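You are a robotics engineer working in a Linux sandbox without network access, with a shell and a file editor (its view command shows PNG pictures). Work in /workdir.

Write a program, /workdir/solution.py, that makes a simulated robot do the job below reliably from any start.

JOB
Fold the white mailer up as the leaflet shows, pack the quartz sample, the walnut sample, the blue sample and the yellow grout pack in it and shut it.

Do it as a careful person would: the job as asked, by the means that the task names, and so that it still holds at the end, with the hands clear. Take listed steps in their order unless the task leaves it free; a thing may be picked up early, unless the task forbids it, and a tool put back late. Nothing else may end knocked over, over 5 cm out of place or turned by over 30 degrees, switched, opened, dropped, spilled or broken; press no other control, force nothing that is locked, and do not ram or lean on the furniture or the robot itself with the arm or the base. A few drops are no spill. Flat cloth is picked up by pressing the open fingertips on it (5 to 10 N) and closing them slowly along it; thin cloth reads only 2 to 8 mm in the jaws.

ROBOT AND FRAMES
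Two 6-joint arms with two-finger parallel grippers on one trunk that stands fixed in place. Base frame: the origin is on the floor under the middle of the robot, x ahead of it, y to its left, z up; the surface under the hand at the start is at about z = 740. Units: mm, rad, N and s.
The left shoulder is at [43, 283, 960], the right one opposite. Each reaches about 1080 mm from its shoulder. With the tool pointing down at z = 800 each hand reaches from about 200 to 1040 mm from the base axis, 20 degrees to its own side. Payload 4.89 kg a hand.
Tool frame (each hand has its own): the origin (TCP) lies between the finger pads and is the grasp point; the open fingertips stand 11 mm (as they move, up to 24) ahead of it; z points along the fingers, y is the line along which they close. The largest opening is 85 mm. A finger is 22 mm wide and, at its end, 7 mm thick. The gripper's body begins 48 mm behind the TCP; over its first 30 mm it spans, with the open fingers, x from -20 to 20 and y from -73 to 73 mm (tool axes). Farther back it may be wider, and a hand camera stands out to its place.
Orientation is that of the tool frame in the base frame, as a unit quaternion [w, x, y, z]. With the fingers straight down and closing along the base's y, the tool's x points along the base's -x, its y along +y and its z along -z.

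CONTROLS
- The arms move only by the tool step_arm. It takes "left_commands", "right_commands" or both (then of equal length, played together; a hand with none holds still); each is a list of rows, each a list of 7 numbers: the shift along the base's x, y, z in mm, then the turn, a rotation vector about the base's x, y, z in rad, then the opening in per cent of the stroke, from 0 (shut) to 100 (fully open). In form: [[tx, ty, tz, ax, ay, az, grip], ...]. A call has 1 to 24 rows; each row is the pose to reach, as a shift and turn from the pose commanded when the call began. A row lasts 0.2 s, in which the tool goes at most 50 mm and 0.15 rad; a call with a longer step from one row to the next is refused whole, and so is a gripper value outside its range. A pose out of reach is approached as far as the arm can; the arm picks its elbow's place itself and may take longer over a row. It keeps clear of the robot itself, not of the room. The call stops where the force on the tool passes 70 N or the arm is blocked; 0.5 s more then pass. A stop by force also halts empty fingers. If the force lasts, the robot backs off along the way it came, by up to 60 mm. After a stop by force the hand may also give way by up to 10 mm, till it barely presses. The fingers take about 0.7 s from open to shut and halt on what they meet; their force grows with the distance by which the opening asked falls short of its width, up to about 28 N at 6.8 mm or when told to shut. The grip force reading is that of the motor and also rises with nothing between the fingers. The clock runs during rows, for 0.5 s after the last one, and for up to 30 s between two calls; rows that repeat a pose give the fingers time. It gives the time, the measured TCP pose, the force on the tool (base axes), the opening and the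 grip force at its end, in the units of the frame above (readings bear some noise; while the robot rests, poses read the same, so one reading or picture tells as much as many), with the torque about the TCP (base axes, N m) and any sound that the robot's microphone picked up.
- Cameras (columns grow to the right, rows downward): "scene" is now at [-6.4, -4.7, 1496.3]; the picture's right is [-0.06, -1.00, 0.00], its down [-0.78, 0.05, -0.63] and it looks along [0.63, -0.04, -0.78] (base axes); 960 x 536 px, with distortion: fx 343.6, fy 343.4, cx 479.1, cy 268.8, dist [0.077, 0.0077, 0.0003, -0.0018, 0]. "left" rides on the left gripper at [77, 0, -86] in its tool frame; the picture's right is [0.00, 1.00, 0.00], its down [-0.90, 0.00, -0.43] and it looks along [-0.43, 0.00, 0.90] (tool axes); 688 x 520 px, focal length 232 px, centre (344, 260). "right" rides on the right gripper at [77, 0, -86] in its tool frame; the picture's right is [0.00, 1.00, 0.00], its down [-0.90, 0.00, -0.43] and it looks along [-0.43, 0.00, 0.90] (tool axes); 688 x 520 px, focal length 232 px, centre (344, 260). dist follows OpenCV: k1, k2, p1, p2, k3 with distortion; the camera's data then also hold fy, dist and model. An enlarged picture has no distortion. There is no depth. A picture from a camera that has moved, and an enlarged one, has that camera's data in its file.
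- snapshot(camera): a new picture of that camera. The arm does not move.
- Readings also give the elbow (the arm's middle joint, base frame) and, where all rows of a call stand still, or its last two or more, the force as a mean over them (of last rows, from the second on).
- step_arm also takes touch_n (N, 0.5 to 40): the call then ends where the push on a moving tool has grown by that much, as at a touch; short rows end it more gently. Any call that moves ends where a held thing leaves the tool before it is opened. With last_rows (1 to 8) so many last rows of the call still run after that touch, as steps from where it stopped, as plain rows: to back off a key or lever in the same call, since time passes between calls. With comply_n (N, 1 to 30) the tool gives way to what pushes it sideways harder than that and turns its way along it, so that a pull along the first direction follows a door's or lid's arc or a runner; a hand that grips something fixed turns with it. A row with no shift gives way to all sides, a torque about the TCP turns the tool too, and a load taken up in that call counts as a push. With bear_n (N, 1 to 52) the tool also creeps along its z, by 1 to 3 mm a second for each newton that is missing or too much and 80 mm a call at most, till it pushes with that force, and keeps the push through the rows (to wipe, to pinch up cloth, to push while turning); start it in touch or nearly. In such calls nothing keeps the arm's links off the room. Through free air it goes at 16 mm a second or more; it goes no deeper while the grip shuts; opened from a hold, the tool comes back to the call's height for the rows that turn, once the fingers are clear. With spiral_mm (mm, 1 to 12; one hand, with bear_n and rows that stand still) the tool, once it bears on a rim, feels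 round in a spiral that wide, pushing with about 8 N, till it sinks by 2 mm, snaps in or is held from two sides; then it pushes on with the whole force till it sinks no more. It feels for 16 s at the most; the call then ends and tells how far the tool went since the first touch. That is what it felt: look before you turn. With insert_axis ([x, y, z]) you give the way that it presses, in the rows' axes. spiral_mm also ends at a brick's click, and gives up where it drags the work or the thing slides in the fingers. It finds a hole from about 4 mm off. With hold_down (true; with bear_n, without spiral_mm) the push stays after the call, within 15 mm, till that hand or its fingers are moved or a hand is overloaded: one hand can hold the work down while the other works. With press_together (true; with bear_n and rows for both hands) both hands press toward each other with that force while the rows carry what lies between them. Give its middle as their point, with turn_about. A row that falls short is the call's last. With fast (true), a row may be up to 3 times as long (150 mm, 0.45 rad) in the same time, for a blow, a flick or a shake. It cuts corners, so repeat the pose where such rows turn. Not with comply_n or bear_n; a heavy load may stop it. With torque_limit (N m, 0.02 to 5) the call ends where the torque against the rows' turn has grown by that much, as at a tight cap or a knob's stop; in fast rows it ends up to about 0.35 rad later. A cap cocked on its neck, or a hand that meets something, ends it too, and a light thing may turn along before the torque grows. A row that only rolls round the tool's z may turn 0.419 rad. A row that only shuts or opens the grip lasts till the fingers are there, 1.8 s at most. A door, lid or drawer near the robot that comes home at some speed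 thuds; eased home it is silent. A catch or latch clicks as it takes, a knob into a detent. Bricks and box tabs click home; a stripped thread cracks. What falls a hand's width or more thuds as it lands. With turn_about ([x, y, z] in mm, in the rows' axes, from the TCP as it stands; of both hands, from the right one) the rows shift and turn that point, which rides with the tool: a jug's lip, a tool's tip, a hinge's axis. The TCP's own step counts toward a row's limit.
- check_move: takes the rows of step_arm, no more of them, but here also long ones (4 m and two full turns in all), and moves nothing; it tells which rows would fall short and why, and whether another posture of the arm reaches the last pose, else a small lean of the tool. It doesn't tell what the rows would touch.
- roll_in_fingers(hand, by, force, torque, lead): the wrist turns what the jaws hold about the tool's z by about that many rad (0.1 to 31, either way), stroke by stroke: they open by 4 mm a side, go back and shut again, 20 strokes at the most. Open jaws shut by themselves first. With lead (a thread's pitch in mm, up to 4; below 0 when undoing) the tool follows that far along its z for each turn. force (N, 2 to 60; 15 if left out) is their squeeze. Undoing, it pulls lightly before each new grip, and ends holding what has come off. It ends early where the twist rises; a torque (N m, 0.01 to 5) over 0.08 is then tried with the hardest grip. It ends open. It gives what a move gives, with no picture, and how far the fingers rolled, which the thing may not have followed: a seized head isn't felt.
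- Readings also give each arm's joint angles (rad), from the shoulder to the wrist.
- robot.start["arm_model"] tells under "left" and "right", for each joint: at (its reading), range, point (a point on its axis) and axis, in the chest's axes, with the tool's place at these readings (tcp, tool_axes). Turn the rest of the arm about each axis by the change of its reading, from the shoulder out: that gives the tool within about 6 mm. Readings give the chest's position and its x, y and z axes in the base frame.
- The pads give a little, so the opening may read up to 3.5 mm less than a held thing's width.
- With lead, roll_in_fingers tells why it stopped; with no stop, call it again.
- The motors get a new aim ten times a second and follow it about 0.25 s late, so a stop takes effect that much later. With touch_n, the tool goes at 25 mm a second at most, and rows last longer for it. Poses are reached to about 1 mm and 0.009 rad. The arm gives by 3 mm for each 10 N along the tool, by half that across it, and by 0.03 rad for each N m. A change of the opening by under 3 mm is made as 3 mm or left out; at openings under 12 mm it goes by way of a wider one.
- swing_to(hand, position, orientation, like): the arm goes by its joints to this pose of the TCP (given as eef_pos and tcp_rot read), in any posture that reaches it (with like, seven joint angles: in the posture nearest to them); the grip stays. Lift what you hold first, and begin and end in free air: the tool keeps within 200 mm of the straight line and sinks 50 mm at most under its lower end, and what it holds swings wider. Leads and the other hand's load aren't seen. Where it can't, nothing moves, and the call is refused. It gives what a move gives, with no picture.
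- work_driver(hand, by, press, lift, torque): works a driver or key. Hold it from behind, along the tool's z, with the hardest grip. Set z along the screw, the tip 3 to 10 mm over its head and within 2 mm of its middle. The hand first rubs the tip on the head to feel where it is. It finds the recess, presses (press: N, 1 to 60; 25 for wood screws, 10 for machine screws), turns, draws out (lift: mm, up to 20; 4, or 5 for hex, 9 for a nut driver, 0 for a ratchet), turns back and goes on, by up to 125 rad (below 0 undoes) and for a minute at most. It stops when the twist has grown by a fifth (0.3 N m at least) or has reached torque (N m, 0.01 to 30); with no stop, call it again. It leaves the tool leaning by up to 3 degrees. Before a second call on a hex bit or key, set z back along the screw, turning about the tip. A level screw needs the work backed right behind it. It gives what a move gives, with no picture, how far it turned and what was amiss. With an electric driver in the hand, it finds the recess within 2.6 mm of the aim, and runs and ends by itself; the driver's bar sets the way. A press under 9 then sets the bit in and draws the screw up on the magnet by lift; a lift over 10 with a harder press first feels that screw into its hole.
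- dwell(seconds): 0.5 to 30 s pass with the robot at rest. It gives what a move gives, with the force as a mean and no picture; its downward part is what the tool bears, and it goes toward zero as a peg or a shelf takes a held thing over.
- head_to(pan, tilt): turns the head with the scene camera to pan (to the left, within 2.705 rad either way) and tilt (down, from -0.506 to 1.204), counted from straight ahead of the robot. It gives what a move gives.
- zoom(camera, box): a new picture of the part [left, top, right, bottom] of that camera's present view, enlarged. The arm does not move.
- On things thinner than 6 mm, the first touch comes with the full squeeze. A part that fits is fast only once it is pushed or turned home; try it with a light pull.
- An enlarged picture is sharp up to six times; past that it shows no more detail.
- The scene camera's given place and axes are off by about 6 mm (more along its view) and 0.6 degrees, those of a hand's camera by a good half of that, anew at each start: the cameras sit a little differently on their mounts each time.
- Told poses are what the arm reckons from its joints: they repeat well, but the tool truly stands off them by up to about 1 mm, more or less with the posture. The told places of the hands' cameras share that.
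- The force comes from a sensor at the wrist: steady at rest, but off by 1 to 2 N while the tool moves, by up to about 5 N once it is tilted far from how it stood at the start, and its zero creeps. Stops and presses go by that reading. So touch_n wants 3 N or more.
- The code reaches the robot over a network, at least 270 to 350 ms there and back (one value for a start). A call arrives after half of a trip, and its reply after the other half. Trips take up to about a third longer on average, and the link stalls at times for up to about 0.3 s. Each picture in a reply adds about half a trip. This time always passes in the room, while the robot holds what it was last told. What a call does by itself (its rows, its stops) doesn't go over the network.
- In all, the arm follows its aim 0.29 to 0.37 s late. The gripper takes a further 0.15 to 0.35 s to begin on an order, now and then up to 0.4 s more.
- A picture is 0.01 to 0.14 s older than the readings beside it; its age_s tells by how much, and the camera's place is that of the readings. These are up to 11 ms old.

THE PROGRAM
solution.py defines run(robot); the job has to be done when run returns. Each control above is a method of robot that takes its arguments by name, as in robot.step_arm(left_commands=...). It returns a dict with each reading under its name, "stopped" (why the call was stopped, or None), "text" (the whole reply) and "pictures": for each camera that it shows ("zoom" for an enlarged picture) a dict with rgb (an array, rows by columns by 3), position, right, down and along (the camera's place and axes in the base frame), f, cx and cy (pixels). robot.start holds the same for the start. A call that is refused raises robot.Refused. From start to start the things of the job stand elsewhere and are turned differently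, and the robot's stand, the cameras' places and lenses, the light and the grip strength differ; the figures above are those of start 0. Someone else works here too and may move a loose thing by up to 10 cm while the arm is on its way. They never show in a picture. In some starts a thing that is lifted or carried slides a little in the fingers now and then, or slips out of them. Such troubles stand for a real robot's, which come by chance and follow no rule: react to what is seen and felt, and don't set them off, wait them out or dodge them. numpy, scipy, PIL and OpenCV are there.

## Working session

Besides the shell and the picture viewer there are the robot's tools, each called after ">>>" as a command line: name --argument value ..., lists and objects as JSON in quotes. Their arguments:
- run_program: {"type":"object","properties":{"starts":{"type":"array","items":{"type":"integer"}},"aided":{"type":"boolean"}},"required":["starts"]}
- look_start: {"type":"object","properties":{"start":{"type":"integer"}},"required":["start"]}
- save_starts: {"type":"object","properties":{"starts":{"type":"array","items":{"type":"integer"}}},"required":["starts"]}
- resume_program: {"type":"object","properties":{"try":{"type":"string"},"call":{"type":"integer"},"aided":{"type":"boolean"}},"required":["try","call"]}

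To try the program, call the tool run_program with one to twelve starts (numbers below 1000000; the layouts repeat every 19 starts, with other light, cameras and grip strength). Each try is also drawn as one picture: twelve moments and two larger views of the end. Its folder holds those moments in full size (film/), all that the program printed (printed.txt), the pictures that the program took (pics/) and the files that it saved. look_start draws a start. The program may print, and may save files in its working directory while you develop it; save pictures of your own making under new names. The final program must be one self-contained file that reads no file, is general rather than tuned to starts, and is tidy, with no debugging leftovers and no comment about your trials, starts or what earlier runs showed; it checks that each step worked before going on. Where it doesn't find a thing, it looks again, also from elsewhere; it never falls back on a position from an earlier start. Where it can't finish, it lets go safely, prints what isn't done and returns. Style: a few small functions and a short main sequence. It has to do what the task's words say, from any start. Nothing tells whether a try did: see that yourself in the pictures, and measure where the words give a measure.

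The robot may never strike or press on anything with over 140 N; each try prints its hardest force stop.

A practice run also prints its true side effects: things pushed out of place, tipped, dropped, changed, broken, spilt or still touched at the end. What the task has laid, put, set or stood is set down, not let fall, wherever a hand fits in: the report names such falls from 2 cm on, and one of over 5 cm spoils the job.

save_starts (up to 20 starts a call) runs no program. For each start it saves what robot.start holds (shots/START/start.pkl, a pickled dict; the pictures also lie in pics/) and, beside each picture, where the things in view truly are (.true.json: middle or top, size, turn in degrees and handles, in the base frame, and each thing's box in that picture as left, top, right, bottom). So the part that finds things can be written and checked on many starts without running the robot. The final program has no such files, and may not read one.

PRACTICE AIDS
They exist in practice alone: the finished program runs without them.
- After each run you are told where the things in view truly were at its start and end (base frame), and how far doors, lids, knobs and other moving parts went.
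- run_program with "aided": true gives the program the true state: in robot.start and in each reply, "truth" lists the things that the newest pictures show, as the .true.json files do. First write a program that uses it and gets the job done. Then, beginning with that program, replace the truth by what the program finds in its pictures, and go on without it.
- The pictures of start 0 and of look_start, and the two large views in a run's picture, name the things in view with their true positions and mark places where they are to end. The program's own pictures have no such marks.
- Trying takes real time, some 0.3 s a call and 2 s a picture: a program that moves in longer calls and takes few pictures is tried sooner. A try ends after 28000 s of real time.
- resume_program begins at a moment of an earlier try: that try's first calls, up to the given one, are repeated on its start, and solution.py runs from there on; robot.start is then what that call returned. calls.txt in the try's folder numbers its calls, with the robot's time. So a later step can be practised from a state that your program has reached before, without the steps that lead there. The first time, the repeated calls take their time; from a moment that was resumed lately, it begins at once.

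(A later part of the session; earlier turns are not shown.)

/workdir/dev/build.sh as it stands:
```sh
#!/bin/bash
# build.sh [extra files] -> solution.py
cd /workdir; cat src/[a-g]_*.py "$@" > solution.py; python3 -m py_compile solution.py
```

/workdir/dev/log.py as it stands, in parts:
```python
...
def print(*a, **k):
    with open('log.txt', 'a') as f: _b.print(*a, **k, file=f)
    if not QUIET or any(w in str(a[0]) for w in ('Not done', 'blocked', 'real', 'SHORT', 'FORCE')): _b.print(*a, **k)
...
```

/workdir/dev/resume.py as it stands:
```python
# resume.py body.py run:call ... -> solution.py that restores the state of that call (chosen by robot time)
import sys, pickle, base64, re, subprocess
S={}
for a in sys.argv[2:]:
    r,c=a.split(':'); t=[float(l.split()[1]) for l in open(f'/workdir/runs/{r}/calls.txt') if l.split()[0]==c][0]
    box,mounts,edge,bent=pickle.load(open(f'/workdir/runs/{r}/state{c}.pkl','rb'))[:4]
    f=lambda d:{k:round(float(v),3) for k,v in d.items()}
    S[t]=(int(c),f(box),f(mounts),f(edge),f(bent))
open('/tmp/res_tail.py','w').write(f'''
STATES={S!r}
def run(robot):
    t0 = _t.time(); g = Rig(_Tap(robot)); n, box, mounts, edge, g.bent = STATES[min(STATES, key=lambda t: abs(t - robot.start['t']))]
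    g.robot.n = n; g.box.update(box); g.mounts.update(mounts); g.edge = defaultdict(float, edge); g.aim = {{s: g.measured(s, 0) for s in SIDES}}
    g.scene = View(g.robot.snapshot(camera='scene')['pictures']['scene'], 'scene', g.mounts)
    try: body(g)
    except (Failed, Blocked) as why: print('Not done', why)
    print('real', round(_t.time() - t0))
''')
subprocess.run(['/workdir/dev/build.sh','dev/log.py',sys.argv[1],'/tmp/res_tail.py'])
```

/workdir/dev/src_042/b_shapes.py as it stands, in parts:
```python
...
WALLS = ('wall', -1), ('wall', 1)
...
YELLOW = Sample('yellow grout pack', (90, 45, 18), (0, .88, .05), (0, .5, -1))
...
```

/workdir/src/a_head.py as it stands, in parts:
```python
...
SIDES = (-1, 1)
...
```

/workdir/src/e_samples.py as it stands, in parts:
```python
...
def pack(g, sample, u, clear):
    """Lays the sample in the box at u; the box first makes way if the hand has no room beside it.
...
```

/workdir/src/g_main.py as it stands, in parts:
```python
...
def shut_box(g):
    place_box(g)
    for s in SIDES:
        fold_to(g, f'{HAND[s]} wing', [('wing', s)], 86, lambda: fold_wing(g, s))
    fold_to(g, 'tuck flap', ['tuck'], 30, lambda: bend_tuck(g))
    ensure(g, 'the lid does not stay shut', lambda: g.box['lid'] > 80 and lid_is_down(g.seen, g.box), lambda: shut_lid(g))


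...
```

```bash
cd /workdir; sed -n '/slide_box/,$p' runs/043_start27/log.txt; for n in 100 101 102 103 104 105 106 107 108 109 110; do echo "== $n: $(grep -c slide_box runs/043_start$n/log.txt) slides; $(grep -c '> shut_lid' runs/043_start$n/log.txt) shut"; grep -A1 slide_box runs/043_start$n/log.txt | tail -1; tail -2 runs/043_start$n/log.txt | head -1; done; grep -h -E "STOP|thud|crack" runs/043_*/log.txt
```

```text
> slide_box 560 0
[230] 708s (559.3,-0.8,-90.2) err(3,-1) [0.66, 0.69]
> pick -1 quartz sample
  close -4,4 [1. 1.]
  [239] down ask 39.0 w 50.1>50.1 g 28>28 touch True z 2.0
[242] 737s (559.7,-0.5,-90.3) err(4,-1) q[-32, 5, 13] [0.79, 0.78]
> pick -1 walnut sample
  close -2,2 [ 3. -1.]
  [251] down ask 39.0 w 50.1>50.1 g 28>28 touch True z 2.0
[254] 766s (559.8,-0.5,-90.3) err(4,-1) q[-32, 5, 13] w[-32, 2, 32] [0.73, 0.72]
> pick 1 blue sample
  close -1,-4 [ 1. -0.]
  [263] down ask 39.0 w 50.1>50.1 g 28>28 touch True z 1.7
[266] 794s (560.0,0.6,-90.2) err(4,-0) q[-33, 5, 13] w[-34, 2, 32] b[33, 5, 12] [0.71, 0.68]
> pick 1 yellow grout pack
  close 0,-4 [-0. -1.]
  [276] STOP in row 7 (right hand): the held thing left the tool; the commanded pose is now the measured one
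  [276] blocked: y stopped in row 7 (right hand): the held thing [227.   1.  34.] 40.8 2.3
[279] 819s (559.9,0.6,-90.2) err(4,-0) q[-33, 5, 13] w[-34, 2, 32] b[33, 5, 12] [0.72, 0.73]
> pick 1 yellow grout pack
  close 0,-6 [ 1. -2.]
  [289] down ask 42.0 w 44.4>44.4 g 7>7 touch True z 3.6
[292] 849s (560.0,0.6,-90.2) err(4,-0) q[-33, 5, 13] w[-34, 2, 32] b[33, 5, 12] y[33, 5, 30] [0.71, 0.69]
> fold_wing -1 [302] 886s (557.5,0.1,-90.1) err(4,-1) Lwing=92/93 [0.64, 0.7]
> fold_wing 1 [316] 925s (556.1,1.1,-90.4) err(4,-1) Rwing=94/93 [0.57, 0.6, 0.61, 0.62]
> bend_tuck
[328] 957s (574.7,1.1,-90.2) err(4,-1) tuck=43 [0.6, 0.59, 0.6, 0.58]
> shut_lid
[339] 1002s (567.1,0.5,-91.7) err(3,-0) q[-35, 2, 13] w[-35, 0, 32] b[32, 3, 12] y[31, 3, 30] [0.67, 0.7]
real 4283
== 100: 1 slides; 1 shut
[206] 657s (559.6,-2.3,-89.9) err(4,-1) [0.84, 0.84]
[295] 922s (571.0,-0.8,-89.6) err(3,-1) q[-34, 1, 13] w[-35, 2, 32] b[33, 2, 12] y[32, 0, 30] [0.71, 0.78]
== 101: 1 slides; 1 shut
[216] 669s (557.8,-2.2,-90.9) err(2,-1) [0.82, 0.76]
[305] 925s (566.8,-2.4,-90.6) err(1,-1) q[-36, 6, 13] w[-37, 6, 32] b[32, 4, 12] y[32, 6, 30] [0.7, 0.69]
== 102: 1 slides; 1 shut
[228] 710s (558.7,1.1,-89.8) err(2,0) [0.84, 0.78]
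[316] 974s (573.4,3.6,-90.2) err(1,2) q[-32, 4, 13] w[-33, 3, 32] b[33, 5, 12] y[33, 6, 30] [0.71, 0.78]
== 103: 1 slides; 1 shut
[226] 707s (559.8,-0.6,-90.3) err(3,-1) [0.76, 0.81]
[314] 969s (571.5,1.0,-90.8) err(1,1) q[-34, 6, 13] w[-35, 3, 32] b[33, 5, 12] y[33, 6, 30] [0.58, 0.72]
== 104: 1 slides; 1 shut
[187] 586s (557.4,-1.0,-90.4) err(2,-1) [0.84, 0.87]
[276] 845s (568.9,2.0,-89.7) err(2,0) q[-31, 3, 13] w[-32, 4, 32] b[34, 4, 12] y[33, 5, 30] [0.66, 0.89]
== 105: 1 slides; 1 shut
[200] 634s (569.9,-1.3,-89.9) err(2,-2) [0.82, 0.78]
[291] 902s (577.2,-2.7,-89.7) err(1,-3) q[-37, 5, 13] w[-38, 5, 32] b[31, 2, 12] y[30, 5, 30] [0.69, 0.71]
== 106: 1 slides; 1 shut
[210] 643s (558.9,-1.0,-90.5) err(3,-0) [0.83, 0.77]
[306] 914s (569.4,-1.2,-91.6) err(1,-0) q[-35, 4, 13] w[-35, 4, 32] b[32, 4, 12] y[32, 4, 30] [0.71, 0.76]
== 107: 1 slides; 1 shut
[206] 648s (570.9,0.1,-89.8) err(3,1) [0.79, 0.77]
[312] 931s (582.9,0.0,-90.3) err(2,0) w[-35, 3, 32] y[31, 4, 30] [0.59, 0.52, 0.53, 0.63]
== 108: 1 slides; 1 shut
[199] 633s (559.7,-2.7,-89.4) err(2,-2) [0.84, 0.82]
[287] 894s (568.4,-2.2,-88.0) err(1,-1) q[-35, 6, 13] w[-36, 6, 32] b[32, 1, 12] y[32, 3, 30] [0.7, 0.87]
== 109: 1 slides; 1 shut
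[212] 648s (620.8,-1.2,-89.8) err(3,-1) [0.76, 0.78]
[307] 921s (630.9,1.4,-91.5) err(2,0) q[-34, 4, 13] w[-35, 3, 32] b[33, 4, 12] y[33, 4, 30] [0.63, 0.63]
== 110: 1 slides; 1 shut
[224] 705s (569.3,2.1,-90.2) err(3,1) [0.83, 0.84]
[323] 986s (576.5,3.2,-89.3) err(3,1) q[-35, 5, 13] w[-36, 5, 32] b[32, 3, 12] y[32, 4, 30] [0.71, 0.84]
  [54] STOP in row 4 (left hand): the held thing left the tool; the commanded pose is now the measured one
  [167] STOP in row 3 (left hand): the held thing left the tool; the commanded pose is now the measured one
  [169] STOP in row 5 (left hand): the held thing left the tool; the commanded pose is now the measured one
  [178] STOP in row 5 (left hand): the held thing left the tool; the commanded pose is now the measured one
  [200] STOP in row 5 (right hand): the held thing left the tool; the commanded pose is now the measured one
  [210] STOP in row 5 (right hand): the held thing left the tool; the commanded pose is now the measured one
  [146] STOP in row 5 (left hand): the held thing left the tool; the commanded pose is now the measured one
  [194] STOP in row 5 (right hand): the held thing left the tool; the commanded pose is now the measured one
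  [189] STOP in row 3 (right hand): the held thing left the tool; the commanded pose is now the measured one
  [213] STOP in row 3 (left hand): the held thing left the tool; the commanded pose is now the measured one
  [158] STOP in row 3 (left hand): the held thing left the tool; the commanded pose is now the measured one
  [160] STOP in row 5 (left hand): the held thing left the tool; the commanded pose is now the measured one
  [21] STOP in row 6 (right hand): the held thing left the tool; the commanded pose is now the measured one
  [299] STOP in row 24 (right hand): the held thing left the tool; the commanded pose is now the measured one
  [204] STOP in row 5 (right hand): the held thing left the tool; the commanded pose is now the measured one
  [256] STOP in row 6 (right hand): the held thing left the tool; the commanded pose is now the measured one
  [23] STOP in row 7 (right hand): the held thing left the tool; the commanded pose is now the measured one
  [276] STOP in row 7 (right hand): the held thing left the tool; the commanded pose is now the measured one
```

```bash
cd /workdir; ls runs/043_start100 runs/043_start100/film; cat dev/mont.py
```

```text
runs/043_start100:
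calls.txt
film
film.png
log.txt
pics
printed.txt
solution.py
state106.pkl
state117.pkl
state128.pkl
state139.pkl
state152.pkl
state158.pkl
state179.pkl
state200.pkl
state206.pkl
state219.pkl
state231.pkl
state243.pkl
state256.pkl
state266.pkl
state276.pkl
state284.pkl
state295.pkl
state46.pkl
state57.pkl
state63.pkl
state84.pkl
state95.pkl

runs/043_start100/film:
00_0s.png
01_36s.png
02_74s.png
03_98s.png
04_146s.png
05_211s.png
06_294s.png
07_417s.png
08_580s.png
09_682s.png
10_803s.png
11_923s.png
import sys
from PIL import Image
out, cols, w = sys.argv[1], int(sys.argv[2]), int(sys.argv[3])
crop=None; fs=sys.argv[4:]
if fs[0].count(',')==3: crop=tuple(map(int,fs[0].split(','))); fs=fs[1:]
ims=[Image.open(f).convert('RGB') for f in fs]
if crop: ims=[i.crop(crop) for i in ims]
ims=[i.resize((w,int(i.height*w/i.width)),Image.LANCZOS) for i in ims]
h=max(i.height for i in ims); rows=-(-len(ims)//cols)
M=Image.new('RGB',(w*cols,h*rows))
for k,i in enumerate(ims): M.paste(i,(k%cols*w,k//cols*h))
M.save(out)
```

```bash
cd /workdir; grep -l "\[299\] STOP" runs/043_*/log.txt; tail -9 runs/043_start107/log.txt; python3 dev/mont.py /tmp/end43.png 4 400 330,170,630,400 runs/043_start*/film/11_*.png; cat > /tmp/body.py <<'EOF'

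QUIET = False
def body(g):
    g.folded = {*WALLS, *(('ear', s, e) for s in SIDES for e in SIDES)}
    pack(g, YELLOW, 32, 45)
    shut_box(g)
EOF
python3 dev/resume.py /tmp/body.py 042_start27:275; python3 -c "
from PIL import Image; import glob; print(Image.open(glob.glob('/workdir/runs/043_start100/film/11*')[0]).size)"
```

```text
runs/043_start109/log.txt
  [262] down ask 42.0 w 44.4>44.4 g 8>8 touch True z 3.5
[265] 783s (571.0,0.4,-89.8) err(3,1) q[-35, 6, 13] w[-35, 5, 32] b[32, 6, 12] y[31, 6, 30] [0.77, 0.73]
> fold_wing -1 [275] 819s (570.6,-0.5,-89.4) err(4,1) Lwing=91/92 [0.71, 0.69]
> fold_wing 1 [285] 855s (570.5,-0.0,-89.7) err(3,1) Rwing=93/92 [0.71, 0.69]
> bend_tuck
[297] 884s (590.1,0.5,-90.0) err(3,0) tuck=43 [0.61, 0.58, 0.64, 0.61]
> shut_lid
[312] 931s (582.9,0.0,-90.3) err(2,0) w[-35, 3, 32] y[31, 4, 30] [0.59, 0.52, 0.53, 0.63]
real 4192
(640, 400)
```

View /tmp/end43.png

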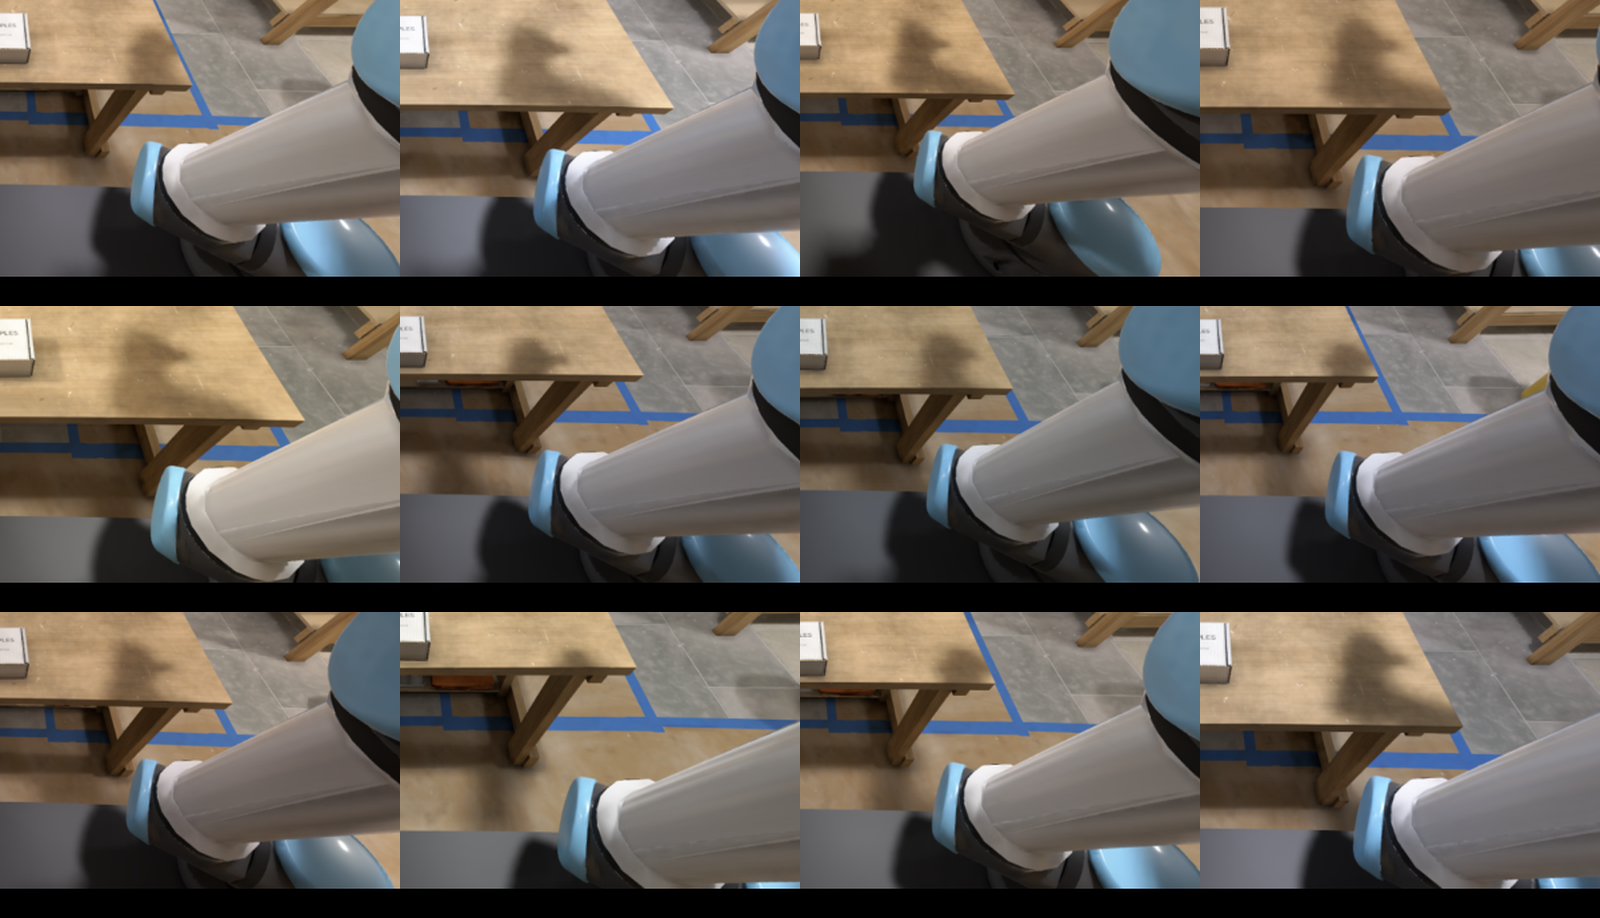

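```bash
cd /workdir; python3 dev/mont.py /tmp/end43.png 4 320 250,140,390,235 runs/043_start*/film/11_*.png; tail -8 runs/043_start109/log.txt; sed -n '297,301p' runs/043_start109/calls.txt | cut -c1-200
```

```text
> fold_wing -1 [274] 809s (619.2,0.0,-89.6) err(3,-1) Lwing=92/92 [0.72, 0.69]
> fold_wing 1 [284] 846s (618.7,-0.2,-89.6) err(3,-1) Rwing=93/92 [0.71, 0.68]
> bend_tuck
[296] 875s (639.3,0.8,-89.6) err(3,-1) tuck=43 [0.62, 0.61, 0.62, 0.61]
> shut_lid
  [299] STOP in row 24 (right hand): the held thing left the tool; the commanded pose is now the measured one
[307] 921s (630.9,1.4,-91.5) err(2,0) q[-34, 4, 13] w[-35, 3, 32] b[33, 4, 12] y[33, 4, 30] [0.63, 0.63]
real 3916
297 883.5 s step_arm
298 888.8 s step_arm
299 895.8 s step_arm
300 898.5 s step_arm
301 901.5 s step_arm
```

View /tmp/end43.png

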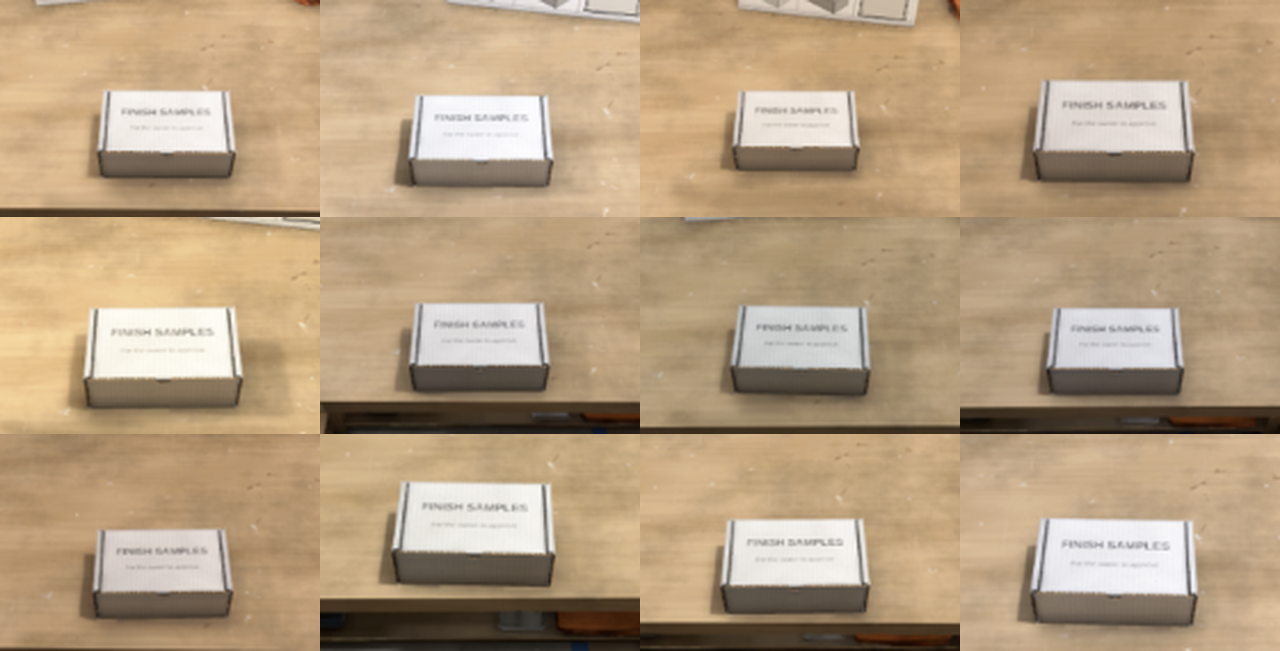

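>>> resume_program --try "042_start27" --call 275 --aided true

```text
start 27: the program ran to its end; ended at 1014 s after 66 calls; force stops 0; side effects: none; picture: runs/044_start27/film.png
truly, at the start (base frame, mm): white mailer middle [574.0, -14.0, 741.0], turned -56.0 degrees; quartz sample middle [535.0, 418.0, 750.0], turned -125.0 degrees; white mailer inside top [578.0, -12.0, 743.0], turned -56.0 degrees; walnut sample middle [608.0, 314.0, 749.0], turned -172.0 degrees; blue sample middle [465.0, -325.0, 749.0], turned 75.0 degrees; yellow grout pack middle [610.0, -323.0, 749.0], turned -178.0 degrees; white mailer left back ear middle [582.0, 155.0, 741.0], turned to 0.0 degrees (shut 90.0, open 0.0); white mailer right inner wall middle [701.0, -199.0, 741.0], turned to 0.0 degrees (shut 90.0, open 0.0); white mailer left wall top middle [470.0, 138.0, 741.0], turned to 0.0 degrees (shut 90.0, open 0.0); white mailer left inner wall middle [448.0, 171.0, 741.0], turned to 0.0 degrees (shut 90.0, open 0.0); white mailer left outer wall middle [492.0, 106.0, 741.0], turned to -0.0 degrees (shut 90.0, open 0.0); white mailer right wall top middle [679.0, -167.0, 741.0], turned to 0.0 degrees (shut 90.0, open 0.0); white mailer right front ear middle [567.0, -183.0, 741.0], turned to -0.0 degrees (shut 90.0, open 0.0); white mailer right outer wall middle [656.0, -134.0, 741.0], turned to -0.0 degrees (shut 90.0, open 0.0); white mailer left lid wing middle [673.0, 205.0, 741.0], turned to 0.0 degrees (shut 90.0, open 0.0); white mailer left front ear middle [414.0, 40.0, 741.0], turned to -0.0 degrees (shut 90.0, open 0.0)
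truly, at the end (base frame, mm): white mailer middle [563.0, 0.0, 741.0], turned -88.0 degrees; quartz sample middle [567.0, 36.0, 753.0], turned -178.0 degrees; white mailer inside top [567.0, 0.0, 743.0], turned -88.0 degrees; walnut sample middle [564.0, 37.0, 772.0], turned -179.0 degrees; yellow grout pack middle [569.0, -33.0, 770.0], turned -178.0 degrees
truly, parts that move: white mailer left back ear turns from 90 (shut) to 0 (open) degrees: 0 at the start, -28.9 to 147.9 on the way, 89.6 at the end; white mailer right inner wall turns from 90 (shut) to 0 (open) degrees: 0 at the start, 0 to 107.9 on the way, 86.8 at the end; white mailer left wall top turns from 90 (shut) to 0 (open) degrees: 0 at the start, -0.3 to 99 on the way, 88.1 at the end; white mailer left inner wall turns from 90 (shut) to 0 (open) degrees: 0 at the start, 0 to 108.2 on the way, 91.3 at the end; white mailer left outer wall turns from 90 (shut) to 0 (open) degrees: -0 at the start, -0.1 to 90.4 on the way, 89.6 at the end; white mailer right wall top turns from 90 (shut) to 0 (open) degrees: 0 at the start, -0.1 to 99.6 on the way, 92.6 at the end; white mailer right front ear turns from 90 (shut) to 0 (open) degrees: -0 at the start, -43.8 to 152.9 on the way, 89.6 at the end; white mailer right outer wall turns from 90 (shut) to 0 (open) degrees: -0 at the start, -0 to 90.3 on the way, 89.6 at the end
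> slide_box 560 104
[283] 822s (560.4,102.2,-90.7) err(3,-1) q[-35, 5, 13] w[-36, 2, 32] b[34, 4, 12] [0.65, 0.71]
> pick 1 yellow grout pack
  close -2,-5 [ 0. -1.]
  [293] down ask 41.0 w 44.4>44.4 g 8>8 touch True z 2.6
[296] 853s (560.9,102.3,-90.8) err(4,-1) q[-35, 5, 13] w[-36, 2, 32] b[34, 4, 12] y[32, 5, 30] [0.69, 0.67]
> slide_box 560 0
[302] 870s (558.5,-0.4,-90.0) err(3,-0) q[-36, 6, 13] w[-37, 3, 32] b[34, 4, 12] y[33, 5, 30] [0.7, 0.69]
> fold_wing -1 [312] 907s (556.2,-1.3,-89.4) err(3,-0) Lwing=93/93 [0.67, 0.66]
> fold_wing 1 [322] 944s (554.3,-0.8,-89.8) err(4,-1) Rwing=93/93 [0.67, 0.66]
> bend_tuck
[330] 971s (572.3,-0.7,-89.4) err(3,-1) tuck=43 [0.6, 0.63]
> shut_lid
[341] 1014s (565.6,-1.0,-88.4) err(3,-1) q[-37, 2, 13] w[-38, -1, 32] b[33, 1, 12] y[32, 2, 30] [0.66, 0.68]
real 1189
```

```bash
cd /workdir; dev/build.sh; wc -l solution.py; python3 -m pyflakes solution.py 2>&1 | head; grep -n -E "open\(|pickle|truth|print\(|import " solution.py; awk 'length > 130' solution.py | wc -l; python3 - <<'EOF'
import ast,re
src=open('/workdir/solution.py').read(); t=ast.parse(src)
names=[n.name for n in ast.walk(t) if isinstance(n,(ast.FunctionDef,ast.ClassDef))]+[x.id for n in t.body if isinstance(n,ast.Assign) for y in n.targets for x in ast.walk(y) if isinstance(x,ast.Name)]
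print('unused:',[n for n in names if len(re.findall(r'\b'+n+r'\b',src))<2])
print('longest:',sorted([(n.end_lineno-n.lineno+1,n.name) for n in ast.walk(t) if isinstance(n,ast.FunctionDef)])[-6:])
EOF
tail -45 solution.py
```

```text
1210 solution.py
python3.13: No module named pyflakes
6:import re
7:from collections import defaultdict
8:from contextlib import suppress
10:import cv2
11:import numpy as np
12:from scipy.spatial.transform import Rotation
1207:        print(f'Not done: {", ".join(to_do.values())} ({why}).')
0
unused: ['run']
longest: [(23, 'pack'), (24, 'find_blank'), (24, 'go'), (25, 'raise_lid'), (26, 'fit'), (27, 'blank_panels')]
def form_box(g):
    front, back = ([('wall', e), ('ear', -1, e), ('ear', 1, e)] for e in SIDES)
    make_room(g)
    bring_to_edge(g, -108)
    fold_to(g, 'front wall', front, 82, lambda: fold_front(g))
    bring_to_edge(g, -10)
    make_room(g)
    fold_to(g, 'back wall', back, 60, lambda: raise_lid(g))
    fold_to(g, 'back wall', back, 82, lambda: fold_back(g))
    for s in (1, -1):
        for e in (1, -1):
            fold_to(g, f'{HAND[s]} ear', [('ear', s, e), *WALLS], 76, lambda: fold_ear(g, s, e))
    ensure(g, 'the walls do not stay upright', lambda: min(map(g.box.get, WALLS)) > 83, lambda: stand_walls(g), WALLS)
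    for s in SIDES:
        ensure(g, f'the {HAND[s]} wall is not folded', lambda: g.box['outer', s] > 45, lambda: fold_side(g, s), WALLS)
    place_box(g)


def fill_box(g):
    """Makes two stacks. Once something has slipped in, the hand feels its way down from the rim."""
    tidy = True
    for sample, u, clear in ((QUARTZ, -32, 27), (WALNUT, -32, 47), (BLUE, 32, 27), (YELLOW, 32, 45)):
        tidy &= pack(g, sample, u, clear if tidy else 88)


def shut_box(g):
    place_box(g)
    for s in SIDES:
        fold_to(g, f'{HAND[s]} wing', [('wing', s)], 86, lambda: fold_wing(g, s))
    fold_to(g, 'tuck flap', ['tuck'], 30, lambda: bend_tuck(g))
    ensure(g, 'the lid does not stay shut', lambda: g.box['lid'] > 80 and lid_is_down(g.seen, g.box), lambda: shut_lid(g))


def run(robot):
    g = Rig(robot)
    to_do = {find_blank: 'finding the blank', form_box: 'folding it up', fill_box: 'packing', shut_box: 'shutting the lid'}
    try:
        for step in list(to_do):
            step(g)
            del to_do[step]
    except (Failed, Blocked, robot.Refused) as why:
        print(f'Not done: {", ".join(to_do.values())} ({why}).')
        with suppress(Blocked, robot.Refused):
            back_out(g)
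            park(g)
```

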